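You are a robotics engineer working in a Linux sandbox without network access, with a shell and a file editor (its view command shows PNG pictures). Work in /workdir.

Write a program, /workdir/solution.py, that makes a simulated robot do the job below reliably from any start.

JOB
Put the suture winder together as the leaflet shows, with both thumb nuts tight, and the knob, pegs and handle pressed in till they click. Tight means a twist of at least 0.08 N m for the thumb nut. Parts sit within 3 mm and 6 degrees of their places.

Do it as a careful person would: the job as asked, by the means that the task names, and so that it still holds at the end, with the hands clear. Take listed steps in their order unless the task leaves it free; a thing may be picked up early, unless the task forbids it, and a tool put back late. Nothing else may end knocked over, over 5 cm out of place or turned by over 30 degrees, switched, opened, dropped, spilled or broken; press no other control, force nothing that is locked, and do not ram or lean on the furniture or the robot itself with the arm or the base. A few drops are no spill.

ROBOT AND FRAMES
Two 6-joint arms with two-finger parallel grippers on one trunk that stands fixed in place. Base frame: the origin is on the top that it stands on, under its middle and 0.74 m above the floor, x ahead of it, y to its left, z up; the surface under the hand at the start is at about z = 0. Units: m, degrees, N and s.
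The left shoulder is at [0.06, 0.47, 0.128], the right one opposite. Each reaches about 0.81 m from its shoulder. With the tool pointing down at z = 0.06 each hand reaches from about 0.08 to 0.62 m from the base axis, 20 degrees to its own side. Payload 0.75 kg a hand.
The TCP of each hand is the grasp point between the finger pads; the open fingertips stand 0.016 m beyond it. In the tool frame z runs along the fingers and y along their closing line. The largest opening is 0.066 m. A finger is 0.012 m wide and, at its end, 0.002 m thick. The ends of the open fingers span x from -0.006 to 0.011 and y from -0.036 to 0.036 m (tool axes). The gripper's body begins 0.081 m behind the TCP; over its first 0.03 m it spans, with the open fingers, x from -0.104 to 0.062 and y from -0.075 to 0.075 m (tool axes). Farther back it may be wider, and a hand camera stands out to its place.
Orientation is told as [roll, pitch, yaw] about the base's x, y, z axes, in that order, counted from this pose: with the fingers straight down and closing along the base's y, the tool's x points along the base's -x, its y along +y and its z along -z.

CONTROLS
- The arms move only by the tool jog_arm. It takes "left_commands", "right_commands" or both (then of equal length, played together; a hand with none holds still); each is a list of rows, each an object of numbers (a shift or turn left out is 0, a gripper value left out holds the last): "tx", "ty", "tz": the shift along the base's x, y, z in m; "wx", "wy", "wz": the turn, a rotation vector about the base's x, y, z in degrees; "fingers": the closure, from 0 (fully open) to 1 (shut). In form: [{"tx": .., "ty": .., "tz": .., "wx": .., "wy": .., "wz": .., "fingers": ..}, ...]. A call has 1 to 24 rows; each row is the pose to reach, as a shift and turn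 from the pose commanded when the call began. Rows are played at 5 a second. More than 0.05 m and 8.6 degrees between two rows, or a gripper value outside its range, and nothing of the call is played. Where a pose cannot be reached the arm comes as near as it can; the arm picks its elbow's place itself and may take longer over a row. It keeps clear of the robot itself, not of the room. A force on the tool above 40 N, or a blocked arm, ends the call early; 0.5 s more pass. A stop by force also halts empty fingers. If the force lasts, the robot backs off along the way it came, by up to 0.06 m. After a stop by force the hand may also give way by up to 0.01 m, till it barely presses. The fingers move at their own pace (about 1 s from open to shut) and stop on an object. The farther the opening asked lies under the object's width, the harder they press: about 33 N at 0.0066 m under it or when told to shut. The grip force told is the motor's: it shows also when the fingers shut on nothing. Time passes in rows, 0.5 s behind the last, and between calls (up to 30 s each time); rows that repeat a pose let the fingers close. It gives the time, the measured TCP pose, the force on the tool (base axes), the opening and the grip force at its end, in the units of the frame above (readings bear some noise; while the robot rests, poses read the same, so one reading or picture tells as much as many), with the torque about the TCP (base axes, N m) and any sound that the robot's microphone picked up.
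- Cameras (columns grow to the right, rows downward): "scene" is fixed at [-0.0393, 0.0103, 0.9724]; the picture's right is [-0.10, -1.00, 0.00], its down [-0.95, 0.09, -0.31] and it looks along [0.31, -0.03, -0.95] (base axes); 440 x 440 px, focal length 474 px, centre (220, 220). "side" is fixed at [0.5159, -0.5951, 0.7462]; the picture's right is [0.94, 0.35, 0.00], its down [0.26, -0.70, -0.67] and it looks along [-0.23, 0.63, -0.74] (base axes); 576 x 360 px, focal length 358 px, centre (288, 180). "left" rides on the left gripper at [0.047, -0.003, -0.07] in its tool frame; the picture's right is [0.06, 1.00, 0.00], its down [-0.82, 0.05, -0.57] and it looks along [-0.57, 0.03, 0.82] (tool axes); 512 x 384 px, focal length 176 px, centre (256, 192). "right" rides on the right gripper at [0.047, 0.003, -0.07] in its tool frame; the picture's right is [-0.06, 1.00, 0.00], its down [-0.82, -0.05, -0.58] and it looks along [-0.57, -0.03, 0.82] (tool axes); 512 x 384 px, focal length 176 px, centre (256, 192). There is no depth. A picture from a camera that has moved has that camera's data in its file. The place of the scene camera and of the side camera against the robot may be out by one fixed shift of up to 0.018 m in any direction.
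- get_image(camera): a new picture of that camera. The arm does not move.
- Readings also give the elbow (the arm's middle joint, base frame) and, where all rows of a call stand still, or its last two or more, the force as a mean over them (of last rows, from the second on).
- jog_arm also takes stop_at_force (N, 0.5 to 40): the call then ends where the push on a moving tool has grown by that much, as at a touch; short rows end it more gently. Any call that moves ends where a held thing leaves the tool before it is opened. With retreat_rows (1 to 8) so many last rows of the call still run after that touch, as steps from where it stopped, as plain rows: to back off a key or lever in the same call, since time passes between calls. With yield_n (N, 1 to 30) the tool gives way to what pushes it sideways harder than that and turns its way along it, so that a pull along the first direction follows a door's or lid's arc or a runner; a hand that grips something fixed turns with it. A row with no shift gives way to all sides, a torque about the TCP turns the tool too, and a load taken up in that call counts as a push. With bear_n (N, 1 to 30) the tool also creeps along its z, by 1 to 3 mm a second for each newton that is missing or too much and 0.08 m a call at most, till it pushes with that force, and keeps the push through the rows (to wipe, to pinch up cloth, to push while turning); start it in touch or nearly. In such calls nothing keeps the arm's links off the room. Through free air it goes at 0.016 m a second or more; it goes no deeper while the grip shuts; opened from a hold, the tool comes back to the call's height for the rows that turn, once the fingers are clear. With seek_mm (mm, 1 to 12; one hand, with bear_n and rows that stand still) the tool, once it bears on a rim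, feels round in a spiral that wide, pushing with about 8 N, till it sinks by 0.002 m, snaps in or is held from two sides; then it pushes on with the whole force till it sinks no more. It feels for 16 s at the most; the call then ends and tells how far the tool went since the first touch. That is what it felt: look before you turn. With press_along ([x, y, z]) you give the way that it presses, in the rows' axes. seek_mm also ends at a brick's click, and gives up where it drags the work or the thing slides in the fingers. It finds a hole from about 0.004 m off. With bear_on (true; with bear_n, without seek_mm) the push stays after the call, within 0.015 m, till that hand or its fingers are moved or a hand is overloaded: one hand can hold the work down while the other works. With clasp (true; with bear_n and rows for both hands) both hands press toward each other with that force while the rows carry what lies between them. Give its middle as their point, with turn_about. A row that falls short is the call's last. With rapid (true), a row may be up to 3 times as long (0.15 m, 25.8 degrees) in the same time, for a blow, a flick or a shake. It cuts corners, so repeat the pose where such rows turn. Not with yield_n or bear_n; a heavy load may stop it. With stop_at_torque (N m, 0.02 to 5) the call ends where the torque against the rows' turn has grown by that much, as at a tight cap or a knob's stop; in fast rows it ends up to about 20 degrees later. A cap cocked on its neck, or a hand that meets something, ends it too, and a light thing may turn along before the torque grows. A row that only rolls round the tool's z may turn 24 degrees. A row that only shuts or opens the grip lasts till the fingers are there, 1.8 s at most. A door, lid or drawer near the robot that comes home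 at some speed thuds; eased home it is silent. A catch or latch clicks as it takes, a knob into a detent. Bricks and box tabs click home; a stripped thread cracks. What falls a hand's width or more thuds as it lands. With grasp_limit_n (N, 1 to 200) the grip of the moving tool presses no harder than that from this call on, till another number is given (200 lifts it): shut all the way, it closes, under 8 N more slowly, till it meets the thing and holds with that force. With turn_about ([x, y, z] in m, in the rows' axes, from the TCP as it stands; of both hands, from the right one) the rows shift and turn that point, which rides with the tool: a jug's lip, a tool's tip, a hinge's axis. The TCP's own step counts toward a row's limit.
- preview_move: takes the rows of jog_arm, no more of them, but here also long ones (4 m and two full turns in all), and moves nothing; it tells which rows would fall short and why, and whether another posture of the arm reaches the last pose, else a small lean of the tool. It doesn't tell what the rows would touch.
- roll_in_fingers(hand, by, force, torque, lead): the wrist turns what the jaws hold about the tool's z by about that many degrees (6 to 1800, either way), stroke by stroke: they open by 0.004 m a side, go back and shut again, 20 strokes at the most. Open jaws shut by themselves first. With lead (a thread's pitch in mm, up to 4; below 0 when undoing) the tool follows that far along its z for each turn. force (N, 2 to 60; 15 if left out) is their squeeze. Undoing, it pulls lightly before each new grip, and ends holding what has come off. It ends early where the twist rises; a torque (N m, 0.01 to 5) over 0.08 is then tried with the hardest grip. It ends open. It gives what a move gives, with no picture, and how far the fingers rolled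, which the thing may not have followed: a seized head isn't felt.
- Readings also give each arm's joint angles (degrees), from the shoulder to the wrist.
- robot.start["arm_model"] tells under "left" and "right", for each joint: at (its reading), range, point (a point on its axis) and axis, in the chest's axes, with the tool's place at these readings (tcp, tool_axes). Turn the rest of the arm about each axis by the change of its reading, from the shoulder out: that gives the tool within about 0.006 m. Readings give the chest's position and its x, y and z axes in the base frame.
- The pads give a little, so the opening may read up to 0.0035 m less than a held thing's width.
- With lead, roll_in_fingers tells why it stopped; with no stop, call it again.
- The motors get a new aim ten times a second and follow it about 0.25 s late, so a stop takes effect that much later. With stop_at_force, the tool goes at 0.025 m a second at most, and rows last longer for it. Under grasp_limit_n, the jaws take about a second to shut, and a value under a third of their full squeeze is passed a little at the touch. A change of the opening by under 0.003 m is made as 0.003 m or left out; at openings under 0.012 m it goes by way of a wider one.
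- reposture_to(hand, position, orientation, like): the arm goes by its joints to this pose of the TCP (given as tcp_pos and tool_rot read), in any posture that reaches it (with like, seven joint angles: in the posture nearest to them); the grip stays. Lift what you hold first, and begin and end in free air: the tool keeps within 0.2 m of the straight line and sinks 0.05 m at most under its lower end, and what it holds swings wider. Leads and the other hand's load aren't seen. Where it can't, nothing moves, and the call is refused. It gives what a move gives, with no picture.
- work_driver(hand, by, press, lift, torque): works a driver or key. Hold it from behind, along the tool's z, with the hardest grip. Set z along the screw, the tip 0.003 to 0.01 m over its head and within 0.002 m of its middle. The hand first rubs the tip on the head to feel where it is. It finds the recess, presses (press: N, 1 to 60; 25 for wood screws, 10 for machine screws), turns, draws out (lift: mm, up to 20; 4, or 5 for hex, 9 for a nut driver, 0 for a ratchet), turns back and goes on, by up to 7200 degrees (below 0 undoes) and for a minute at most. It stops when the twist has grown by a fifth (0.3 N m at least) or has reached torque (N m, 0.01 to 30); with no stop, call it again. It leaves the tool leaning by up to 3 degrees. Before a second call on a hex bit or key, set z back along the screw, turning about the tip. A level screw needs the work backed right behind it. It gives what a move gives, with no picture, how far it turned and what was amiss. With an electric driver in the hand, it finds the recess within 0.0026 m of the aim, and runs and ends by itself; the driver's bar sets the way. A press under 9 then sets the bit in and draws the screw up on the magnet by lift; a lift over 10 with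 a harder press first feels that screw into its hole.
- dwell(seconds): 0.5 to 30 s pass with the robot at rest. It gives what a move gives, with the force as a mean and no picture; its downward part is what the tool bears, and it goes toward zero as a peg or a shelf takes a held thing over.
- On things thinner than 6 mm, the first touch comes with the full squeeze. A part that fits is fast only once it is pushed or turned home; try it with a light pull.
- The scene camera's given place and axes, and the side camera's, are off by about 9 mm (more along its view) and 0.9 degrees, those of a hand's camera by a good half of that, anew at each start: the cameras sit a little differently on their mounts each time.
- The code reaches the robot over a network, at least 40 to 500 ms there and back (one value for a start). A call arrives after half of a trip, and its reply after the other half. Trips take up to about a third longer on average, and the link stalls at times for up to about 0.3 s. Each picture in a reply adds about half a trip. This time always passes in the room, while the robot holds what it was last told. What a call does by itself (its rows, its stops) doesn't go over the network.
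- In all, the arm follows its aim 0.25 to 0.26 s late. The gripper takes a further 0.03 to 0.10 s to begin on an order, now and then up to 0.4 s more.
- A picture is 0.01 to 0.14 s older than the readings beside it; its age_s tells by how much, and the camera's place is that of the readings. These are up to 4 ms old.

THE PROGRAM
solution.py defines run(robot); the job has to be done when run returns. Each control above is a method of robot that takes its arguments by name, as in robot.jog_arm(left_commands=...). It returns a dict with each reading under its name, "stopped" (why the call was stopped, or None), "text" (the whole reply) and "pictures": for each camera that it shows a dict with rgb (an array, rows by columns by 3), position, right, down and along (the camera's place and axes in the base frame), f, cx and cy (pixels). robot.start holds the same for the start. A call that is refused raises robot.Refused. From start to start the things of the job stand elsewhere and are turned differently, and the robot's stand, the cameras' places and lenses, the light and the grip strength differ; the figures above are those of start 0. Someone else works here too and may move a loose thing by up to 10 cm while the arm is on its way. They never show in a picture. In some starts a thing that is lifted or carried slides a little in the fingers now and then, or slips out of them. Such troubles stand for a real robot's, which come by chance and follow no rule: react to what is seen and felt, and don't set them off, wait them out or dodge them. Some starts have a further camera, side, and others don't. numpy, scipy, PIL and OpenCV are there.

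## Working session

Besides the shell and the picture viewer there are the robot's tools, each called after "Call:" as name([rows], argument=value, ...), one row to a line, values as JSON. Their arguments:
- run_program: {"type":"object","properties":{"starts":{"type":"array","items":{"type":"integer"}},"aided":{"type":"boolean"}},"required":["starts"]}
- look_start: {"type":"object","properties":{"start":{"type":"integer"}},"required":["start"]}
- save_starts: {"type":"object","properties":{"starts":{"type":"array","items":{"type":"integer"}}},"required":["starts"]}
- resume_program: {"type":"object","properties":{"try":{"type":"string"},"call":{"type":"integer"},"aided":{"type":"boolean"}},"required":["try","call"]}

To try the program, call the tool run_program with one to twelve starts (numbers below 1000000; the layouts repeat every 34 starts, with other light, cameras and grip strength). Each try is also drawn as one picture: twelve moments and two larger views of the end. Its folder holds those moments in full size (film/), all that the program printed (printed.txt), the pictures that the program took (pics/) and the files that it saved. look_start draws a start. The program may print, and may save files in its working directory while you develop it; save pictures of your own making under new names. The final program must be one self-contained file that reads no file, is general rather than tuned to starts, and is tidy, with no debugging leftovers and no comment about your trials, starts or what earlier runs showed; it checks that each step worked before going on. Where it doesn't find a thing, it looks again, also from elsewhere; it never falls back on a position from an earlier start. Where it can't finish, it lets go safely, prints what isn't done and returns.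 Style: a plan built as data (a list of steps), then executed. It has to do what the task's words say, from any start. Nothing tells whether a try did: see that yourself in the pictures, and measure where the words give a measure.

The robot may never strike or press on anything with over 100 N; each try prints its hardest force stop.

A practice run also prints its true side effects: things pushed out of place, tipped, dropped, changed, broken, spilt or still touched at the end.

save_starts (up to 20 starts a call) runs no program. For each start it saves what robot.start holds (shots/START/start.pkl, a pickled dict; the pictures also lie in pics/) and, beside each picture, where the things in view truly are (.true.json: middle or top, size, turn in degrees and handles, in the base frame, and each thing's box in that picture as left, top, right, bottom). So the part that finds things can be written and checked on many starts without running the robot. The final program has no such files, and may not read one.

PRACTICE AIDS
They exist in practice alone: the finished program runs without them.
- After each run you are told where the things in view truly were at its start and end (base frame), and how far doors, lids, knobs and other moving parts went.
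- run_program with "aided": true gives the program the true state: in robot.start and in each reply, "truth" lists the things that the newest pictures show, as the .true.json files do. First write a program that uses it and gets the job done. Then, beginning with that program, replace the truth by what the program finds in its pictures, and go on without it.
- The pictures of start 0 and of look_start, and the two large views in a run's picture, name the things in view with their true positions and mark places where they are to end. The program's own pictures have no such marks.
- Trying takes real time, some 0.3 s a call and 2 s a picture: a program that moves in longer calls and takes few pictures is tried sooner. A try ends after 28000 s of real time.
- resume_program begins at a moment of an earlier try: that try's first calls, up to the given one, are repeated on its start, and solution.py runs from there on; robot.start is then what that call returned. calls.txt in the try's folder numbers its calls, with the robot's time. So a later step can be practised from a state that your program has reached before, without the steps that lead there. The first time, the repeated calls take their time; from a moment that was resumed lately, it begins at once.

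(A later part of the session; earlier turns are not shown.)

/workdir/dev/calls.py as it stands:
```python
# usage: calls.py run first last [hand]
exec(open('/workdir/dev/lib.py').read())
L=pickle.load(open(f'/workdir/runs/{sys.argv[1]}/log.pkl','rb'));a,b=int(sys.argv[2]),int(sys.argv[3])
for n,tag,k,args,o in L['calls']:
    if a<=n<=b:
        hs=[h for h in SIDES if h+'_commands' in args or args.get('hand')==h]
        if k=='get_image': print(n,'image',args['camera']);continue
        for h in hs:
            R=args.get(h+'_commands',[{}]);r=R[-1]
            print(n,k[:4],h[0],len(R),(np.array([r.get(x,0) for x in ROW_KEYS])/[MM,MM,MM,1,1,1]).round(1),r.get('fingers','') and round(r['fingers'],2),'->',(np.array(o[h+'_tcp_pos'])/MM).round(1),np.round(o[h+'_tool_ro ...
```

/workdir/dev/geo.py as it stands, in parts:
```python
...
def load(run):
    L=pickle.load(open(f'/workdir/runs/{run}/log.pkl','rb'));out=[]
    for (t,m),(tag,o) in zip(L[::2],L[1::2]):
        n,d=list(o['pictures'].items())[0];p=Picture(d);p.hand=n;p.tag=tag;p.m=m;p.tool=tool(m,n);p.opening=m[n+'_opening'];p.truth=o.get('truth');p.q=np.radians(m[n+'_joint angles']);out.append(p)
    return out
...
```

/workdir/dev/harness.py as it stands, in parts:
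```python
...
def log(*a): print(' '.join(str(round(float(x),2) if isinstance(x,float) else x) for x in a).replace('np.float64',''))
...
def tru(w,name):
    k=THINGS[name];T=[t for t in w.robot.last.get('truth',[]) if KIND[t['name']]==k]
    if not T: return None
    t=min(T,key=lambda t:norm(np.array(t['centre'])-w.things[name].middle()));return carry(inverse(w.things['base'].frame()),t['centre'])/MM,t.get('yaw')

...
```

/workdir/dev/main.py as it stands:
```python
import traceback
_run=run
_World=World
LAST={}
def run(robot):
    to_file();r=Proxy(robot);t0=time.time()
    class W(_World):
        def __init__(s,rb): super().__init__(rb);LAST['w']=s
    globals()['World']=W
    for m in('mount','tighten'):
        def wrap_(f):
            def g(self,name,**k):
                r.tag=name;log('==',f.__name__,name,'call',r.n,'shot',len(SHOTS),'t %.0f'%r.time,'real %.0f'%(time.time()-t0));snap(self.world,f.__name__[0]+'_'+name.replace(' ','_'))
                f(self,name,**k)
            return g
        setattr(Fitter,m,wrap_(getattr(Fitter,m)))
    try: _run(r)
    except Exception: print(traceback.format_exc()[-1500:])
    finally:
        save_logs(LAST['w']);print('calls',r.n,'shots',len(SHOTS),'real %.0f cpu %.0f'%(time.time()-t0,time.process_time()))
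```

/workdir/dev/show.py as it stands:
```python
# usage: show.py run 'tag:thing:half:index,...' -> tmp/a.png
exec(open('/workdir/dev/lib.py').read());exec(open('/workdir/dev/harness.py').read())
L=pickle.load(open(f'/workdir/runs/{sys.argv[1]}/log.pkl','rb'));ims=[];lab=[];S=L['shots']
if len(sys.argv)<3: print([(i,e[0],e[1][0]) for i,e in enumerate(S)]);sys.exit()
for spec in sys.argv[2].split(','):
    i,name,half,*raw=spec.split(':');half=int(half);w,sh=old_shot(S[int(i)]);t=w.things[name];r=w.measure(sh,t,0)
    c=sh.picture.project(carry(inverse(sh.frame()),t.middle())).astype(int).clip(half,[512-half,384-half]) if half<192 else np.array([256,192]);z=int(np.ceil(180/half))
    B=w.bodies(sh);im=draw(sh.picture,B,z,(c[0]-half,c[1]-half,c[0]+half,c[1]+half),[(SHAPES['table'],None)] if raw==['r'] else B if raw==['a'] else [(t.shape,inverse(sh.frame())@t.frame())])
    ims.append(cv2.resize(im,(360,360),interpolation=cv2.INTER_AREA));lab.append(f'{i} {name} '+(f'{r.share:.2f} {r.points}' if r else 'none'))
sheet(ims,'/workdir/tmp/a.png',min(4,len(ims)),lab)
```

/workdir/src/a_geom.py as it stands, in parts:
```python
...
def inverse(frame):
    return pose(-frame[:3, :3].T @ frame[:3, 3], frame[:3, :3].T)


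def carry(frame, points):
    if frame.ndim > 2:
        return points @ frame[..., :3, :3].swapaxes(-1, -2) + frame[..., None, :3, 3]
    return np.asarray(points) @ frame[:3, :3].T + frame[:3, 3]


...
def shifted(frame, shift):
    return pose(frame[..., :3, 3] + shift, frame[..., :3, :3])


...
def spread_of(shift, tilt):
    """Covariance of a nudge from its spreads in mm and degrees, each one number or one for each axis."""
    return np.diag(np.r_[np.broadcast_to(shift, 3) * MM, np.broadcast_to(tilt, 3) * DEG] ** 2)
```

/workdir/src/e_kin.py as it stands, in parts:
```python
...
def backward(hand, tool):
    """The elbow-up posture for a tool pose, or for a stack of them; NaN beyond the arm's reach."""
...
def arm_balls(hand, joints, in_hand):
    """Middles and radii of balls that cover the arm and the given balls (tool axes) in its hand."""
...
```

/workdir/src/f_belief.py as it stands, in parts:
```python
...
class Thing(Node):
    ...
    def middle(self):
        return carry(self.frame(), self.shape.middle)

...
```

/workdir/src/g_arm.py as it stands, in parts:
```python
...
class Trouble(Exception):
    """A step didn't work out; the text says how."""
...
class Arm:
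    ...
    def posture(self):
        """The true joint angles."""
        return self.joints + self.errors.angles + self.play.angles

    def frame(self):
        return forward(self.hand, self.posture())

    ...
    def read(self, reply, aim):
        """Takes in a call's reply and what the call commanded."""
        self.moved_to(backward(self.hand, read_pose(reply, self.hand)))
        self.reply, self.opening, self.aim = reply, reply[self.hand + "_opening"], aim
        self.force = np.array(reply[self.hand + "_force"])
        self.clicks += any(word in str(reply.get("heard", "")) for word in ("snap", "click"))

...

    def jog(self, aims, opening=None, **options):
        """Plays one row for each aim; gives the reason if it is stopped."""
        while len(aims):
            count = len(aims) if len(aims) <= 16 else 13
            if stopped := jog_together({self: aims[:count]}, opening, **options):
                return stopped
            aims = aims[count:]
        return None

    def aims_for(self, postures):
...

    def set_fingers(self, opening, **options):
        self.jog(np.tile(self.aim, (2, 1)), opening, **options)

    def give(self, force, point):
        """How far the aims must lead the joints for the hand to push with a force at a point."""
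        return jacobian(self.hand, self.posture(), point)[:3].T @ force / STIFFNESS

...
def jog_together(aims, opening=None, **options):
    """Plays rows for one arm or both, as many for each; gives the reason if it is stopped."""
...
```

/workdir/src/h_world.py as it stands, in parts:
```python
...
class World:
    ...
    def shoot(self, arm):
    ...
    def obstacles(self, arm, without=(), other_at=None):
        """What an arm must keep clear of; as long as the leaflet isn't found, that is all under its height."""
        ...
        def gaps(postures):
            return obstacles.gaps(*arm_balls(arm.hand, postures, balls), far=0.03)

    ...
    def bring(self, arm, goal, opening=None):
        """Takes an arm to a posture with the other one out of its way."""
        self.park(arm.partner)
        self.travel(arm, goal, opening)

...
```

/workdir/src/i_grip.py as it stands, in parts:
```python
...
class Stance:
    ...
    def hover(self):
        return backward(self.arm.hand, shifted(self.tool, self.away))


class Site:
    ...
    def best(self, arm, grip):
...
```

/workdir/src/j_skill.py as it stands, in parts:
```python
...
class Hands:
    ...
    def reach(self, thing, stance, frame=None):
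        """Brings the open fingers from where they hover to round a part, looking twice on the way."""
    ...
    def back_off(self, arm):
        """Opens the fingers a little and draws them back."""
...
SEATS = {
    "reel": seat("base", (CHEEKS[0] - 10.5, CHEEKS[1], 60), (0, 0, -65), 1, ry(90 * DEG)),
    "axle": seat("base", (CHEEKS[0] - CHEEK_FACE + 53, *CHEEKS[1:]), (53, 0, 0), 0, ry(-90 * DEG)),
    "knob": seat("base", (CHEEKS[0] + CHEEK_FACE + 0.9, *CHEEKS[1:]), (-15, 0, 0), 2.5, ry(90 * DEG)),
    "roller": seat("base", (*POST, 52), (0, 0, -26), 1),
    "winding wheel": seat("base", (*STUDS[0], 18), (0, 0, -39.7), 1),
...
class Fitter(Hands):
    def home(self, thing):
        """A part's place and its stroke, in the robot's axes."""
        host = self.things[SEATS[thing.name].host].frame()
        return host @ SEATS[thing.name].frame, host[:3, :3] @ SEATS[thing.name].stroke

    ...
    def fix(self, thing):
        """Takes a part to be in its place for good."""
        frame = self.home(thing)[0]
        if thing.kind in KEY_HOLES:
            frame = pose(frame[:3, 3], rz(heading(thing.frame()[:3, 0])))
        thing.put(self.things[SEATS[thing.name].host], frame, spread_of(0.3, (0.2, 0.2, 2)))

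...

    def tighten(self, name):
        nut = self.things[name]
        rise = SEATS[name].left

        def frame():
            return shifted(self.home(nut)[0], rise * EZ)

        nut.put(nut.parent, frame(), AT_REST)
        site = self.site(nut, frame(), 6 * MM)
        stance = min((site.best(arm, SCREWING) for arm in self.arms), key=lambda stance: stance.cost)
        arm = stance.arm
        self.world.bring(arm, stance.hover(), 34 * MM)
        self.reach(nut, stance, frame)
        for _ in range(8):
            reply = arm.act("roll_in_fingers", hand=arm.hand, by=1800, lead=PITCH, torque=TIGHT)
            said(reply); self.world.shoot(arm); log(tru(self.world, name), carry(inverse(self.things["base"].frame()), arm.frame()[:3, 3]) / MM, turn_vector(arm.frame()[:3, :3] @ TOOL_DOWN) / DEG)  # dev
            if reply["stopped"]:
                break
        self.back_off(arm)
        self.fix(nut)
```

```bash
cd /workdir && sed -n '/== mount knob/,$p' runs/022_start3/dev.txt | cut -c1-330 | grep -v "reach 0\|^Done" | head -150
```

```text
== mount knob call 117 shot 32 t 198 real 105
find knob 1 [(1.88,[338,278,22]),(1.8,[339,279,21])]
   bracing 5.47 left
   plan 4.48 left detour
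   closed 22.6 33.0
   in hand 0.81 [-2.08  0.06 -0.98 -0.   -0.58  0.01] ['base', 'rest', 'block']
   put down 1.46
   in hand 0.76 [-2.23  0.03 -0.83  0.01 -0.55 -0.17] ['base']
find knob 1 [(2.17,[161,6,12])]
  twins [1.87, 1.68]
   plan 1.29 right 
   closed 22.9 32.8
   in hand 0.77 [-0.57  0.1  -0.1  -0.54 -0.14  0.96] ['base']
   closed 22.3 32.8
   in hand 0.71 [-0.12  0.15 -0.77 -0.48  0.48  0.74] ['base']
   in hand 0.69 [ 0.1   0.17 -1.1  -0.44  1.04  0.51] ['base']
   feed short 12.5 off 0.3 F [ -7. -12.  -1.] op 22.8 
   feed short 7.6 off 1.2 F [ -7. -13.  -1.] op 22.8 
   feed short 2.8 off 0.9 F [ -8. -13.  -1.] op 22.8 
   press 4 0 short 2.1 off 1.3 F [ -5. -14.   1.] op 22.8 
   press 8 0 short 1.6 off 0.8 F [ -1. -15.   3.] op 22.8 
   press 12 0 short 1.5 off 0.6 F [ -3. -22.   2.] op 22.8 
   press 16 2 short 0.7 off 1.0 F [ -2. -26.   2.] op 22.8 
   seated? [0.98 0.23] 2.85
== mount roller call 171 shot 46 t 277 real 157
find roller 1 [(2.11,[200,-124,10])]
   seated? [-51.78 230.39] 0.12
   plan 0.91 left 
   closed 22.5 33.1
   in hand 0.59 [-10.89   0.36   6.78   0.01  -9.39   0.26] ['base', 'block']
   in hand 0.71 [-4.9   0.1   0.36  0.14 -4.25  0.41] ['base', 'rest']
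   in hand 0.65 [-6.36  0.01  1.98  0.6  -5.28  0.34] ['base', 'rest']
   feed short 24.3 off 0.2 F [-1.  1.  8.] op 22.5 
   feed short 24.0 off 1.3 F [ 1. -1. 15.] op 22.5 
   >> time: 322.3 | the left tool went since the first touch: [0.0005, -0.0025, -0.0264] | stopped in row 2 (left hand): it sank and bears again, or is held from two sides; the commanded pose is now the measured one
   seek short -2.2 off 4.1 F [-0.  2. -2.] op 22.5 
   seated? [1.6  1.55] 1.09
   seated? [1.6  1.55] 1.09
== mount winding wheel call 199 shot 53 t 326 real 183
find winding wheel 1 [(2.29,[457,-228,14])]
   seated? [-18.34 248.64] 28.84
   plan 0.23 right 
   reach 1.0 ['base', 'rest']
   closed 25.0 32.9
   in hand 0.87 [-1.64  0.07 -0.57 -0.07 -0.73 -0.14] ['base', 'rest']
   in hand 0.93 [-1.59  0.01 -0.73 -0.03 -0.7  -0.04] ['base', 'block']
   in hand 0.94 [-1.6  -0.   -0.74 -0.02 -0.72 -0.02] ['base', 'block']
   feed short 38.9 off 0.8 F [ 4.  7. -2.] op 25.0 
   feed short 31.3 off 0.5 F [-2. -5.  1.] op 25.0 
   feed short 29.4 off 0.6 F [ 3.  3. 14.] op 25.0 
   feed short 29.3 off 0.8 F [ 3.  3. 16.] op 25.0 
   >> time: 369.3 | the right tool went since the first touch: [-0.002, -0.0005, -0.0289] | stopped in row 2 (right hand): it sank and bears again, or is held from two sides; the commanded pose is now the measured one
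   seek short 0.2 off 1.4 F [ 4.  8. -1.] op 25.0 
   in hand 0.81 [-2.26 -0.18 -0.95  0.44 -2.28 -0.45] ['base']
   seated? [1.28 0.43] 0.46
   seated? [1.28 0.43] 0.46
== mount crank wheel call 230 shot 61 t 374 real 211
find crank wheel 1 [(2.18,[502,-384,14])]
   seated? [-18.12 330.68] 71.59
   plan 0.2 right 
   closed 24.9 32.4
   in hand 0.69 [-2.04 -0.01 -0.13  0.36 -0.88 -0.15] []
   in hand 0.66 [-1.83  0.11 -0.43  0.29 -0.72 -3.36] ['base', 'block']
   in hand 0.67 [-1.59  0.13 -0.72  0.31 -0.62 -3.85] ['base', 'block']
   feed short 34.8 off 2.0 F [-6. -8.  0.] op 24.8 
   feed short 27.9 off 0.9 F [2. 4. 4.] op 24.8 
   feed short 21.7 off 0.9 F [1. 4. 5.] op 24.8 
   feed short 15.9 off 0.9 F [1. 4. 4.] op 24.8 
   feed short 10.6 off 1.0 F [1. 4. 4.] op 24.8 
   feed short 4.7 off 1.2 F [-0.  5.  4.] op 24.8 
   feed short 1.4 off 1.0 F [ 4.  9. 14.] op 24.8 
   in hand 0.63 [-1.1   0.15 -0.91  1.11 -3.29 -4.26] ['base']
   seated? [2.96 0.94] 1.69
   seated? [2.96 0.94] 1.69
== mount first nut call 260 shot 69 t 414 real 238
find first nut 1 [(2.17,[121,-278,6])]
   seated? [-46.52 320.55] 0.12
   plan 1.08 right 
   closed 20.7 33.0
   in hand 0.74 [-1.36  0.02 -0.08  0.16 -0.55  0.05] ['base', 'block']
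   in hand 0.79 [-1.69  0.01 -0.32  0.53 -1.12  0.19] ['base']
   in hand 0.73 [-1.73  0.03 -0.27  0.66 -1.06  0.24] ['base']
   feed short 10.4 off 0.9 F [-2. -1.  6.] op 20.7 
   feed short 6.8 off 0.2 F [ 2.  1. 11.] op 20.7 
   seated? [7.33 0.12] 0.35
   seated? [7.33 0.12] 0.35
== tighten first nut call 283 shot 76 t 448 real 256
   >> time: 519.2 | fingers rolled: 281.0 | strokes: 4
(array([ 30.54, -37.76,  59.29]), 51.0) [ 29.81 -38.01  48.12] [  -2.24    0.51 -109.58]
   >> time: 566.6 | fingers rolled: 143.0 | strokes: 5 | stopped: the arm has no room for the strokes
(array([ 30.54, -37.76,  59.29]), 51.0) [ 31.59 -35.57  47.89] [  -1.86    1.35 -105.46]
== mount second nut call 297 shot 80 t 571 real 312
find second nut 1 [(1.77,[344,-224,6])]
   seated? [-46.12 143.77] 0.11
   plan 0.53 right 
   closed 20.4 32.9
   in hand 0.8 [-0.66 -0.14  0.28  0.25 -3.67  0.02] ['base', 'block']
   in hand 0.83 [-0.31 -0.08  0.1   0.03 -0.03  0.  ] ['base', 'block']
   in hand 0.64 [-0.08 -0.07 -0.17  0.3   0.96 -0.04] ['base']
   feed short 8.5 off 0.6 F [2. 2. 4.] op 20.4 
   feed short 7.3 off 0.5 F [ 4.  2. 12.] op 20.4 
   feed short 7.3 off 0.5 F [ 3.  2. 11.] op 20.4 
   seated? [7.4  0.48] 0.6
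   seated? [7.4  0.48] 0.6
== tighten second nut call 320 shot 87 t 600 real 329
   >> time: 674.3 | fingers rolled: 232.0 | strokes: 4
(array([92.87,  8.87, 58.35]), -1.0) [93.65 11.19 56.56] [  -1.71    0.42 -120.16]
   >> time: 728.7 | fingers rolled: 181.0 | strokes: 5 | stopped: the arm has no room for the strokes
(array([92.87,  8.87, 58.35]), -1.0) [94.71 11.83 56.5 ] [  -1.6     1.35 -101.06]
== mount handle call 333 shot 91 t 733 real 385
find handle 1 [(1.81,[389,-361,8])]
  twins [1.49, 1.22]
   plan 5.94 right detour
   closed 14.4 33.1
   in hand 0.72 [ 1.43 -0.11 -0.57  0.   -0.19 -0.21] []
   put down 2.8
   in hand 0.7 [ 1.46 -0.11 -0.47 -0.01  0.18 -0.24] ['block']
find handle 1 [(1.85,[146,-84,8])]
  twins [1.56, 1.3]
   plan 2.27 right 
   closed 14.5 32.9
   in hand 0.54 [ 0.92 -0.46 -1.21  0.17 -1.04  0.27] []
   in hand 0.58 [-1.02 -0.39  0.66  0.08 -1.66 -0.08] ['base']
   in hand 0.58 [-1.6  -0.38  0.89  0.04 -2.63 -0.34] ['base']
   feed short 8.5 off 1.5 F [2. 0. 4.] op 14.5 
   feed short 7.5 off 1.9 F [-3. -2.  7.] op 14.5 
   >> time: 816.1 | the right tool went since the first touch: [-0.0057, 0.0072, 0.0001]
   seek short 8.0 off 8.7 F [ 0. -0. -1.] op 14.5 
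   feed short 7.9 off 9.0 F [-2. -3. 10.] op 14.5 
Mishap with the handle: the handle sticks.
   in hand 0.56 [-0.93 -0.39  0.08  0.12 -2.27 -0.06] ['base']
   in hand 0.57 [-1.49 -0.31  0.33  0.05 -3.21 -0.38] ['base']
   feed short 6.0 off 1.0 F [1. 1. 4.] op 14.5 
   feed short 6.1 off 1.5 F [2. 0. 9.] op 14.5 
   >> time: 837.8 | the right tool went since the first touch: [-0.0058, 0.0067, 0.0]
   seek short 6.2 off 9.3 F [-1. -1. -1.] op 14.5 
   feed short 6.1 off 9.2 F [ 1. -4. 11.] op 14.5 
Mishap with the handle: the handle sticks.
   put down 0.78
   in hand 0.56 [-1.06 -0.33 -0.25  0.17 -2.77 -0.05] []
find base 1 [(1.78,[347,10,40])]
  twins [1.47, 0.76]
find handle 1 [(1.92,[149,-85,8])]
  twins [1.62, 1.26]
   plan 2.24 right 
   closed 14.5 33.1
   in hand 0.52 [ 0.16 -0.27 -1.58  0.02 -0.99 -0.04] []
   in hand 0.53 [-0.06 -0.38 -1.39  0.03 -1.21  0.04] ['base']
   in hand 0.56 [-0.15 -0.33 -1.42 -0.   -1.49 -0.09] ['base']
   feed short 7.2 off 0.4 F [-9. -5.  1.] op 14.5 
```

```bash
cd /workdir && python3 dev/calls.py 022_start3 283 298; python3 dev/calls.py 022_start3 320 332;python3 - <<'EOF'
import pickle,numpy as np
L=pickle.load(open(f'/workdir/runs/022_start3/log.pkl','rb'))
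for n,tag,k,a,o in L['calls']:
    if k=='roll_in_fingers': print(n,a,[l for l in o['text'].split('\n') if not l.startswith(('left','chest'))])
EOF
```

```text
283 image right
284 jog_ r 13 [ -5.6  12.5 -16.6  -4.  -19.6  85.1] 0.48 -> [313.4 -31.9 114.2] [7. 3. 8.] F [ -7. -12.  -3.] op33.8 t451  
285 jog_ r 9 [-1.5  4.7  3.8 -3.1 -5.9 53.7] 0.48 -> [312.6 -27.1 117.5] [ 2.  1. 62.] F [ -8. -14.  -3.] op33.8 t453  
286 image right
287 jog_ r 5 [ -1.7  -1.4 -33.4  -0.4   0.4  -0.2]  -> [311.9 -26.3  89.7] [ 2.  1. 62.] F [2. 4. 4.] op33.8 t455  
288 image right
289 jog_ r 3 [  0.9  -0.2 -15.2   0.1   0.1  -0.7]  -> [312.5 -25.5  74.1] [ 2.  0. 62.] F [2. 3. 4.] op33.8 t456  
290 roll r 1 [0. 0. 0. 0. 0. 0.]  -> [310.1 -25.   51.8] [  -4.   -2. -113.] F [-2. -1.  4.] op65.3 t519  
291 repo r 1 [0. 0. 0. 0. 0. 0.]  -> [310.2 -25.3  51.9] [  -4.   -2. -113.] F [-2. -6. -2.] op65.3 t520  
292 image right
293 roll r 1 [0. 0. 0. 0. 0. 0.]  -> [312.7 -26.9  51.9] [  -4.   -1. -109.] F [ 6. 10.  4.] op25.5 t567  the arm has no room for the strokes
294 repo r 1 [0. 0. 0. 0. 0. 0.]  -> [312.7 -27.   51.9] [  -4.   -1. -109.] F [-2. -3. -3.] op25.0 t567  
295 image right
296 jog_ r 2 [0. 0. 0. 0. 0. 0.] 0.48 -> [312.8 -26.7  52. ] [  -4.   -1. -109.] F [ 3.  6. -1.] op34.0 t569  
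297 jog_ r 7 [ 2.2 -0.  53.2  1.3 -0.8  0.1]  -> [313.3 -27.8  93. ] [  -4.   -0. -109.] F [-2. -2. -6.] op34.0 t571  
298 jog_ r 7 [  30.5 -192.1   -4.   -12.6    9.1  -14. ] 0.0 -> [ 350.5 -216.   103.6] [  -7.  -14. -123.] F [ 9.  9. -1.] op66.0 t573  
320 image right
321 jog_ r 16 [   2.8   -2.1    4.2   -1.7    5.1 -100.4] 0.48 -> [365.  -84.8 119.7] [ 2.  1. 52.] F [ 0. -2. -6.] op34.3 t604  
322 image right
323 jog_ r 7 [ -2.6  -0.9 -52.1  -1.8   1.9   0.1]  -> [363.7 -84.2  90.2] [ 2.  1. 51.] F [2. 2. 3.] op34.3 t606  
324 image right
325 jog_ r 3 [  1.5  -0.9 -16.1   0.    0.   -0.3]  -> [363.7 -83.4  74.5] [ 2.  1. 51.] F [2. 3. 4.] op34.3 t608  
326 roll r 1 [0. 0. 0. 0. 0. 0.]  -> [364.3 -84.2  59.9] [  -3.   -1. -124.] F [ 1. -0.  3.] op65.4 t674  
327 repo r 1 [0. 0. 0. 0. 0. 0.]  -> [364.3 -84.3  59.8] [  -3.   -2. -124.] F [1. 2. 0.] op65.4 t675  
328 image right
329 roll r 1 [0. 0. 0. 0. 0. 0.]  -> [364.9 -85.   59.7] [  -4.   -0. -104.] F [6. 8. 6.] op25.2 t729  the arm has no room for the strokes
330 repo r 1 [0. 0. 0. 0. 0. 0.]  -> [364.9 -85.1  59.8] [  -4.    0. -105.] F [ 1.  2. -1.] op24.8 t730  
331 image right
332 jog_ r 2 [0. 0. 0. 0. 0. 0.] 0.49 -> [364.9 -85.1  59.8] [  -4.    0. -104.] F [1. 1. 1.] op33.8 t731  
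290 {'hand': 'right', 'by': 1800, 'lead': 1.0, 'torque': 0.13} ['time: 519.2', 'right_tcp_pos: [0.3101, -0.025, 0.0518]', 'right_tool_rot: [-3.7, -1.6, -113.3]', 'right_force: [-1.6, -0.6, 3.6]', 'right_mean force: [-2.71, -1.77, 3.71]', 'right_ft_torque: [-0.13, 0.15, -0.02]', 'right_opening: 0.0653', 'right_finger_force: 0.1', 'right_joint angles: [59.3, 37.1, 0.0, 68.5, 3.6, 76.5, 171.6]', 'right_elbow: [0.1769, -0.2741, 0.3321]', 'fingers rolled: 281.0', 'strokes: 4']
293 {'hand': 'right', 'by': 1800, 'lead': 1.0, 'torque': 0.13} ['time: 566.6', 'right_tcp_pos: [0.3127, -0.0269, 0.0519]', 'right_tool_rot: [-4.2, -0.7, -109.1]', 'right_force: [5.9, 9.7, 4.0]', 'right_ft_torque: [-0.25, 0.03, 0.06]', 'right_opening: 0.0255', 'right_finger_force: 13.7', 'right_joint angles: [58.7, 36.6, 0.0, 69.3, 4.1, 75.7, 166.7]', 'right_elbow: [0.1781, -0.2759, 0.3328]', 'fingers rolled: 143.0', 'strokes: 5', 'stopped: the arm has no room for the strokes']
326 {'hand': 'right', 'by': 1800, 'lead': 1.0, 'torque': 0.13} ['time: 674.3', 'right_tcp_pos: [0.3643, -0.0842, 0.0599]', 'right_tool_rot: [-3.1, -1.4, -123.9]', 'right_force: [0.8, -0.3, 2.7]', 'right_mean force: [0.78, 1.37, 2.82]', 'right_ft_torque: [-0.14, 0.03, 0.04]', 'right_opening: 0.0654', 'right_finger_force: 0.0', 'right_joint angles: [50.5, 32.4, 0.0, 75.0, 3.1, 74.3, 173.5]', 'right_elbow: [0.194, -0.3069, 0.349]', 'fingers rolled: 232.0', 'strokes: 4']
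329 {'hand': 'right', 'by': 1800, 'lead': 1.0, 'torque': 0.13} ['time: 728.7', 'right_tcp_pos: [0.3649, -0.085, 0.0597]', 'right_tool_rot: [-3.9, -0.1, -104.5]', 'right_force: [6.5, 7.6, 6.4]', 'right_ft_torque: [-0.21, 0.1, 0.1]', 'right_opening: 0.0252', 'right_finger_force: 12.5', 'right_joint angles: [50.2, 32.4, 0.0, 75.2, 3.7, 74.2, 153.6]', 'right_elbow: [0.1949, -0.3079, 0.35]', 'fingers rolled: 181.0', 'strokes: 5', 'stopped: the arm has no room for the strokes']
```

```bash
cd /workdir && python3 - <<'EOF'
p='src/g_arm.py';s=open(p).read()
s=s.replace('''    def set_fingers(self''','''    def roll(self, angle, step=20 * DEG, **options):
        """Turns the last joint alone; gives the reason if it is stopped."""
        shares = np.linspace(0, 1, 1 + int(np.ceil(abs(angle) / step + 1e-6)))[1:]
        aims = self.aim + np.outer(shares * angle, np.eye(6)[5])
        return self.jog(aims, rows=int(min(170 * DEG / step, 16)), **options)

    def set_fingers(self''')
s=s.replace('''    def jog(self, aims, opening=None, **options):
        """Plays one row for each aim; gives the reason if it is stopped."""
        while len(aims):
            count = len(aims) if len(aims) <= 16 else 13
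            if stopped := jog_together({self: aims[:count]}, opening, **options):
                return stopped
            aims = aims[count:]
        return None
''','''    def jog(self, aims, opening=None, rows=18, **options):
        """Plays one row for each aim, up to `rows` in a call; gives the reason if it is stopped."""
        for batch in np.array_split(aims, int(np.ceil(len(aims) / rows))):
            if stopped := jog_together({self: batch}, opening, **options):
                return stopped
        return None
''')
open(p,'w').write(s)
p='src/j_skill.py';s=open(p).read()
old=s[s.index('    def tighten(self, name):'):]
new='''    def screwing(self, nut):
        """An upright stance over a nut, and the span through which the last joint can turn there."""
        site, options = self.site(nut, nut.frame(), 6 * MM), []
        rolls = np.linspace(LOWEST[5], HIGHEST[5], 43)[1:-1]
        for arm in self.arms:
            if (stance := site.best(arm, SCREWING)).cost < np.inf:
                postures = np.c_[np.tile(backward(arm.hand, stance.tool)[:5], (len(rolls), 1)), rolls]
                middles, radii = arm_balls(arm.hand, postures, BODY_BALLS)
                free = site.obstacles[arm].gaps(middles, radii) > 8 * MM
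                span = max((list(run) for fits, run in itertools.groupby(range(len(rolls)), free.__getitem__) if fits),
                           key=len, default=[0])
                options.append((stance.cost + 8 / len(span), stance, rolls[span[0]], rolls[span[-1]]))
        cost, stance, first, last = min(options, key=lambda option: option[0], default=(np.inf, None, 0, 0))
        log("   screwing", cost, stance and stance.arm.hand, first / DEG, last / DEG)
        if last - first < 40 * DEG:
            raise Trouble(f"no hand has room to turn the {nut.name}")
        return stance, first, last

    def tighten(self, name):
        nut = self.things[name]
        nut.put(nut.parent, shifted(self.home(nut)[0], SEATS[name].left * EZ), spread_of(0.3, 0.2))
        stance, first, last = self.screwing(nut)
        arm = stance.arm
        self.world.bring(arm, stance.hover(), 32 * MM)
        self.reach(nut, stance, nut.frame)
        def tell(tag):  # dev
            o = arm.reply
            log(tag, carry(inverse(self.things["base"].frame()), arm.frame()[:3, 3]) / MM, 'q6 %.1f lag %.2f' % (arm.joints[5] / DEG, (arm.aim - arm.joints)[5] / DEG), 'F', arm.force, 'T', o[arm.hand + '_ft_torque'], 'op', arm.opening / MM, o.get('heard', ''), o['time'])
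        for _ in range(12):
            arm.roll(first - arm.posture()[5])
            tell("   back")
            arm.set_fingers(0)
            arm.jog(np.tile(arm.aim + arm.give(-2 * EZ, nut.middle()), (2, 1)))
            tell("   shut")
            stopped = arm.roll(last - first, stop_at_torque=0.08)
            tell("   rolled"); log(stopped)
            if stopped:
                for _ in range(8):
                    arm.roll(0.5 * DEG); tell("     more")
            arm.set_fingers(32 * MM)
            self.world.shoot(arm); log(tru(self.world, name), tru(self.world, "winding wheel"))  # dev
            if stopped:
                break
        self.back_off(arm)
        self.fix(nut)
'''
s=s.replace(old,new)
open(p,'w').write(s)
EOF
cat >> dev/main.py <<'EOF'
if os.path.exists('/workdir/dev/opts.py'): exec(open('/workdir/dev/opts.py').read())
EOF
cat > dev/opts.py <<'EOF'
PLAN=[p for p in PLAN if p[1] in('winding wheel','first nut','first peg')]
TRIES=2
EOF
sed -n '/== mount handle/,$p' runs/022_start3/dev.txt | tail -32 | cut -c1-200; python3 dev/show.py 022_start3 | tr ',' ' ' | cut -c1-100 >/dev/null;  python3 dev/show.py 022_start3 '99:handle:100:a,100:handle:100:a,101:handle:100:a,101:crank wheel:50,100:handle:100:r,101:handle:100:r,102:handle:100:r,103:crank wheel:50'
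```

```text
   feed short 5.7 off 1.7 F [-1. -1.  7.] op 14.5 
   feed short 6.0 off 1.2 F [-3. -2.  7.] op 14.5 
   press 4 2 short 5.9 off 1.2 F [ 1.  0. 10.] op 14.5 
   press 8 2 short 5.8 off 1.2 F [ 4. -1. 14.] op 14.5 
   press 12 2 short 5.8 off 1.2 F [ 1.  1. 16.] op 14.5 
   press 16 2 short 5.8 off 1.1 F [ 0.  1. 17.] op 14.5 
   press 20 2 short 5.6 off 1.1 F [ 3.  2. 22.] op 14.5 
   press 24 2 short 5.6 off 1.1 F [ 2.  4. 22.] op 14.5 
   press 28 2 short 5.6 off 1.1 F [ 5.  5. 25.] op 14.5 
   press 32 2 short 5.0 off 0.9 F [ 3.  4. 28.] op 14.5 
   press 36 2 short 4.5 off 1.2 F [ 4.  4. 31.] op 14.5 
   press 40 2 short 4.0 off 1.6 F [ 6.  7. 31.] op 14.5 
   seated? [8.62 2.49] 0.48
find handle 1 [(1.93,[371,-106,45]),(1.85,[370,-106,50]),(1.84,[369,-107,52])]
   plan 1.69 right 
   reach 0.77 ['base']
   reach 0.76 ['base']
   closed 14.5 33.2
   in hand 0.57 [ 0.34  0.1  -1.31 -0.28  1.65  0.56] ['base']
   in hand 0.63 [-0.53  0.18 -0.29 -0.32 -0.64  0.76] ['base']
   in hand 0.67 [ 0.92 -0.32 -1.76  0.06  3.08  0.06] ['base']
   feed short 8.7 off 0.8 F [4. 0. 6.] op 14.5 
   feed short 8.7 off 1.5 F [ 0. -3.  9.] op 14.5 
   >> time: 1163.2 | the right tool went since the first touch: [0.0008, 0.0015, -0.0002]
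   seek short 8.5 off 3.9 F [-4. -2.  1.] op 14.5 
   feed short 8.7 off 5.9 F [-5. -3.  9.] op 14.5 
Mishap with the handle: the handle sticks.
Giving up: the handle won't go into its place.
Not done: mount the handle, mount the first peg, mount the second peg.
   put down inf
The right hand isn't clear: there is no place to put the handle down.
calls 559 shots 142 real 687 cpu 78
```

View /workdir/tmp/a.png

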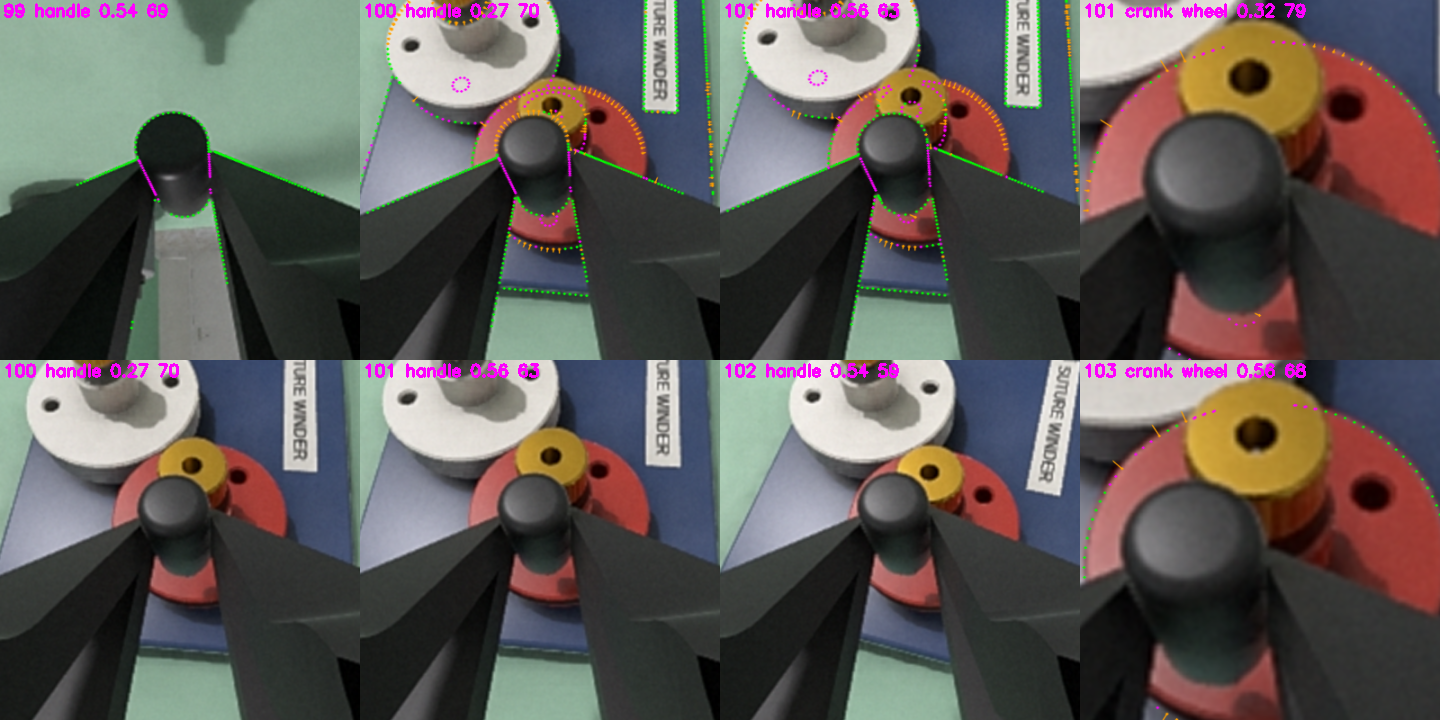

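Call:
run_program(starts=[3], aided=true)

```text
start 3: the program ran to its end; ended at 387 s after 233 calls; force stops 0; side effects: none; picture: runs/023_start3/film.png
truly, at the start (base frame, m): winder base middle [0.345, 0.009, 0.04], turned -85.0 degrees; yellow line reel middle [0.428, 0.32, 0.055], turned -55.0 degrees; reel axle middle [0.339, 0.351, 0.022], turned -175.0 degrees; guide roller middle [0.198, -0.123, 0.01], turned 66.0 degrees; winding wheel middle [0.453, -0.228, 0.014], turned -114.0 degrees; crank wheel middle [0.497, -0.383, 0.014], turned -15.0 degrees; axle knob middle [0.336, 0.277, 0.022], turned 176.0 degrees; thumb nut middle [0.118, -0.277, 0.006], turned -16.0 degrees; thumb nut middle [0.342, -0.224, 0.006], turned 110.0 degrees; winding peg middle [0.217, -0.191, 0.038], turned -63.0 degrees; winding peg middle [0.237, -0.231, 0.038], turned -63.0 degrees; crank handle middle [0.386, -0.359, 0.008], turned -80.0 degrees; peg block middle [0.237, -0.231, 0.009], turned -63.0 degrees; leaflet middle [0.633, -0.008, 0.133], turned -89.0 degrees; spool rest middle [0.388, 0.322, 0.017], turned -94.0 degrees
truly, at the end (base frame, m): winder base middle [0.345, 0.009, 0.04], turned -85.0 degrees; yellow line reel middle [0.428, 0.32, 0.055], turned -55.0 degrees; reel axle middle [0.339, 0.351, 0.022], turned -175.0 degrees; guide roller middle [0.196, -0.124, 0.01], turned 66.0 degrees; winding wheel middle [0.313, -0.024, 0.032], turned 167.0 degrees; crank wheel middle [0.497, -0.383, 0.014], turned -15.0 degrees; axle knob middle [0.336, 0.277, 0.022], turned 176.0 degrees; thumb nut middle [0.313, -0.024, 0.057], turned 52.0 degrees; thumb nut middle [0.342, -0.224, 0.006], turned 110.0 degrees; winding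 peg middle [0.217, -0.192, 0.038], turned -63.0 degrees; winding peg middle [0.203, -0.09, 0.003], turned -164.0 degrees; crank handle middle [0.386, -0.359, 0.008], turned -80.0 degrees; spool rest middle [0.388, 0.322, 0.017], turned -94.0 degrees; peg block middle [0.237, -0.232, 0.009], turned -63.0 degrees
Mishap with the first peg: the first peg isn't where it was seen.
Giving up: the first peg won't go into its place.
Not done: mount the first peg.
calls 233 shots 55 real 205 cpu 29
```

```bash
cd /workdir && sed -n '/== mount winding/,$p' runs/023_start3/dev.txt | cut -c1-230
```

```text
== mount winding wheel call 51 shot 18 t 103 real 56
find winding wheel 1 [(2.28,[455,-227,14])]
   seated? [-19.28 246.63] 28.64
   plan 0.23 right 
   reach 0.98 ['base', 'rest']
   reach 0.99 ['base', 'rest']
   closed 25.0 33.2
   in hand 0.85 [-1.06 -0.03 -2.02  0.09 -0.65  0.13] ['base', 'rest', 'block']
   in hand 0.94 [-1.04 -0.09 -2.05  0.2  -0.69 -1.57] ['base', 'block']
   in hand 0.93 [-1.05 -0.1  -2.07  0.24 -0.68 -1.9 ] ['base', 'block']
   feed short 34.0 off 1.4 F [-1. -1.  2.] op 24.9 
   feed short 27.4 off 0.5 F [3. 2. 3.] op 24.9 
   feed short 20.4 off 0.2 F [1. 3. 4.] op 24.9 
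   feed short 13.4 off 0.5 F [1. 3. 4.] op 24.9 
   feed short 8.0 off 0.5 F [2. 4. 3.] op 24.9 
   feed short 0.7 off 0.5 F [1. 3. 5.] op 24.9 
   in hand 0.93 [-1.02 -0.11 -2.19  0.17 -0.61 -2.01] ['base']
   seated? [1.1  0.23] 0.35
   seated? [1.1  0.23] 0.35
Done: mount the winding wheel.
== mount first nut call 80 shot 26 t 159 real 80
find first nut 1 [(2.09,[121,-279,6])]
   seated? [-47.49 320.48] 0.27
   plan 1.07 right 
   reach 0.75 ['base', 'block']
   reach 0.76 ['base', 'block']
   closed 20.7 33.3
   in hand 0.79 [-1.03 -0.1   1.06  0.54  0.32  0.15] ['base', 'block']
   in hand 0.73 [-1.41 -0.06  1.12  0.65 -0.19  0.21] ['base']
   in hand 0.74 [-1.4  -0.04  1.09  0.57 -0.41  0.18] ['base']
   feed short 8.0 off 0.8 F [-3. -4.  0.] op 20.7 
   feed short 6.9 off 0.5 F [-3. -4.  8.] op 20.7 
   seated? [7.41 0.37] 0.55
   seated? [7.41 0.37] 0.55
Done: mount the first nut.
== tighten first nut call 103 shot 33 t 192 real 96
   screwing 0.36 right -160.0 160.0
   reach 0.96 ['base', 'rest']
   reach 1.0 ['base', 'rest']
   back [ 31.44 -36.24  67.27] q6 -156.3 lag -0.71 F [-5.3 -7.3  0.1] T [0.09, -0.19, -0.01] op 32.7  203.4
   shut [ 31.07 -37.01  67.25] q6 -156.8 lag -0.19 F [ -5.2 -10.2   1.6] T [0.2, -0.09, -0.03] op 20.4  205.5
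   rolled [ 31.49 -35.94  66.23] q6 162.4 lag 0.59 F [4.2 6.6 8.6] T [-0.18, 0.17, 0.04] op 20.4  211.3
None
(array([ 30.18, -36.63,  58.11]), -118.0) (array([ 30.12, -36.54,  32.12]), 95.0)
   back [ 31.95 -37.58  63.81] q6 -156.7 lag -0.60 F [-2.7 -3.7  0.4] T [-0.05, 0.07, -0.02] op 32.3  217.6
   shut [ 31.72 -37.76  63.73] q6 -157.1 lag -0.22 F [1.8 2.4 8.1] T [-0.18, 0.21, -0.01] op 20.6  219.7
   rolled [ 32.7  -36.03  63.01] q6 161.7 lag 0.98 F [2.8 3.4 7. ] T [0.02, -0.01, 0.01] op 20.4  226.0
None
(array([ 30.18, -36.62,  57.11]), -76.0) (array([ 30.12, -36.54,  32.12]), 95.0)
   back [ 32.15 -37.69  61.2 ] q6 -157.1 lag -0.50 F [ 0.6 -0.5  1.8] T [-0.12, 0.03, 0.02] op 32.4  232.3
   shut [ 31.56 -37.46  60.71] q6 -157.4 lag -0.21 F [-1.2 -3.2  0.6] T [0.17, -0.09, 0.02] op 24.8  234.4
   rolled [ 30.61 -35.69  61.73] q6 162.0 lag 0.45 F [ 7.6 11.5  6.4] T [-0.03, 0.31, 0.04] op 20.6  241.6
None
(array([ 30.18, -36.62,  57.11]), 52.0) (array([ 30.12, -36.54,  32.12]), 152.0)
   back [ 33.01 -37.06  60.61] q6 -156.6 lag -0.68 F [ 0.  -0.9  0.7] T [-0.15, 0.03, 0.05] op 32.5  247.3
   shut [ 32.24 -37.7   60.11] q6 -157.2 lag -0.07 F [-2.2 -3.6  0.1] T [0.24, -0.2, 0.01] op 24.8  249.4
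   rolled [ 32.38 -36.21  60.41] q6 162.0 lag 0.72 F [3.2 3.4 3.9] T [0.14, -0.04, 0.02] op 24.8  255.6
None
(array([ 30.18, -36.62,  57.11]), 52.0) (array([ 30.12, -36.54,  32.12]), -114.0)
   back [ 32.79 -37.14  59.11] q6 -157.1 lag -0.24 F [-1.4 -2.2  1.4] T [-0.08, 0.0, -0.02] op 31.8  262.1
   shut [ 32.28 -37.51  59.38] q6 -157.2 lag -0.14 F [4.3 6.7 7.8] T [-0.33, 0.02, 0.0] op 24.8  264.2
   rolled [ 32.21 -36.    59.69] q6 162.0 lag 0.64 F [3.8 4.1 4.2] T [0.0, 0.07, 0.02] op 24.8  270.3
None
(array([ 30.18, -36.62,  57.11]), 52.0) (array([ 30.12, -36.54,  32.12]), 11.0)
   back [ 33.48 -37.4   57.4 ] q6 -156.4 lag -0.88 F [4.8 6.9 2.4] T [-0.17, 0.18, -0.01] op 31.6  276.0
   shut [ 32.71 -38.35  57.36] q6 -157.2 lag -0.14 F [3.1 5.3 5.9] T [-0.23, 0.05, 0.0] op 24.8  278.5
   rolled [ 33.26 -36.48  58.3 ] q6 162.0 lag 0.66 F [3.9 6.3 3. ] T [-0.18, 0.1, 0.04] op 24.6  284.8
None
(array([ 30.18, -36.62,  57.11]), 52.0) (array([ 30.12, -36.54,  32.12]), 108.0)
   back [ 33.83 -38.13  56.09] q6 -156.5 lag -0.62 F [4.1 7.5 2.7] T [-0.12, 0.16, 0.0] op 31.6  290.3
   shut [ 33.16 -38.98  55.86] q6 -157.2 lag 0.07 F [0.4 0.9 2.9] T [-0.16, -0.05, 0.01] op 24.8  292.4
   rolled [ 27.85 -39.39  56.3 ] q6 -87.3 lag 0.05 F [-3.7 -5.  -1.1] T [0.23, -0.01, 0.0] op 24.8  295.1
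stopped in row 5 (right hand): the torque grew by the amount asked; the commanded pose is now the measured one
     more [ 27.46 -39.26  56.5 ] q6 -86.9 lag 0.24 F [3.2 6.5 0.1] T [-0.23, 0.1, 0.03] op 24.8  296.6
     more [ 27.64 -39.47  56.49] q6 -86.4 lag 0.24 F [ 2.   3.8 -0.7] T [-0.15, 0.09, 0.03] op 24.8  297.5
     more [ 27.84 -39.59  56.59] q6 -86.0 lag 0.25 F [ 0.9  0.8 -0.4] T [-0.12, -0.03, 0.03] op 24.8  298.3
     more [ 27.84 -39.59  56.19] q6 -85.6 lag 0.36 F [-2.9 -4.4 -1.7] T [0.26, -0.17, 0.03] op 24.8  299.1
     more [ 27.83 -39.59  55.91] q6 -84.9 lag 0.21 F [-1.2 -2.5 -1.7] T [0.21, -0.12, 0.0] op 24.8  299.8
     more [ 27.64 -39.47  56.  ] q6 -84.7 lag 0.51 F [2.7 4.6 0.6] T [-0.23, 0.1, 0.07] op 24.8  300.6
     more [ 27.73 -39.58  56.8 ] q6 -83.8 lag 0.12 F [-3.7 -6.5 -1.9] T [0.28, -0.18, 0.02] op 24.8  301.3
     more [ 27.26 -39.15  56.91] q6 -83.5 lag 0.32 F [3.7 5.1 0.7] T [-0.21, 0.1, 0.04] op 24.8  302.1
(array([ 30.18, -36.62,  57.11]), 52.0) (array([ 30.12, -36.54,  32.12]), 175.0)
Done: tighten the first nut.
== mount first peg call 184 shot 42 t 306 real 158
find first peg 1 [(1.54,[238,-233,38]),(1.53,[238,-233,38]),(0.35,[257,-272,38])]
   plan 0.27 right 
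   reach 0.62 ['base', 'block']
   reach 0.6 ['base', 'block']
   closed 5.6 32.9
   in hand None [ 0.47 -0.    0.32  0.    0.    0.  ] ['base', 'block']
   in hand None [ 0.47 -0.    0.32  0.    0.    0.  ] ['base', 'block']
   in hand None [ 0.47 -0.    0.32  0.    0.    0.  ] ['base', 'block']
   feed short 11.3 off 0.8 F [ 3.  6. 16.] op 5.6 
   feed short 11.2 off 1.3 F [ 4.  5. 17.] op 5.6 
   >> time: 345.7 | the right tool went since the first touch: [-0.0108, 0.0035, -0.0077]
   seek short 3.3 off 10.4 F [1. 1. 1.] op 5.6 
   press 4 0 short 3.4 off 10.2 F [0. 1. 1.] op 5.6 
   press 8 0 short 3.3 off 10.2 F [-2. -1.  1.] op 5.6 
   press 12 0 short 3.2 off 10.3 F [ 6. 10.  8.] op 5.6 
   press 16 0 short 3.1 off 10.3 F [4. 7. 9.] op 5.6 
   press 20 0 short 3.1 off 10.4 F [ 4.  7. 10.] op 5.6 
   press 24 0 short 3.1 off 10.3 F [ 2.  4. 10.] op 5.6 
   press 28 0 short 3.1 off 10.4 F [ 2.  4. 11.] op 5.6 
   press 32 0 short 3.1 off 10.4 F [ 3.  6. 12.] op 5.6 
   press 36 0 short 3.1 off 10.5 F [ 4.  7. 15.] op 5.6 
   press 40 0 short 3.0 off 10.7 F [ 3.  5. 17.] op 5.6 
find first peg 1 [(1.4,[255,-19,4]),(0.62,[505,-369,31]),(0.56,[497,-412,16])]
find first peg 1 [(0.77,[315,-53,52]),(0.62,[319,-55,57]),(0.42,[260,-22,4])]
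find first peg 1 [(1.45,[260,-24,16]),(1.14,[265,-26,16]),(0.6,[509,-371,30])]
find first peg 1 [(0.89,[265,-28,16]),(0.76,[323,-54,57]),(0.61,[322,-56,52])]
   plan 1.96 right 
   reach None ['base', 'block']
   reach None ['base']
Mishap with the first peg: the first peg isn't where it was seen.
Giving up: the first peg won't go into its place.
Not done: mount the first peg.
calls 233 shots 55 real 205 cpu 29
```

```bash
cd /workdir && python3 dev/show.py 023_start3 '43:first peg:90:r,44:first peg:90:a,45:first peg:90:r,45:first peg:90:a,46:first peg:90:r,47:first peg:90:a,48:first peg:120:r,53:first peg:120:a'
```

```text
(no output)
```

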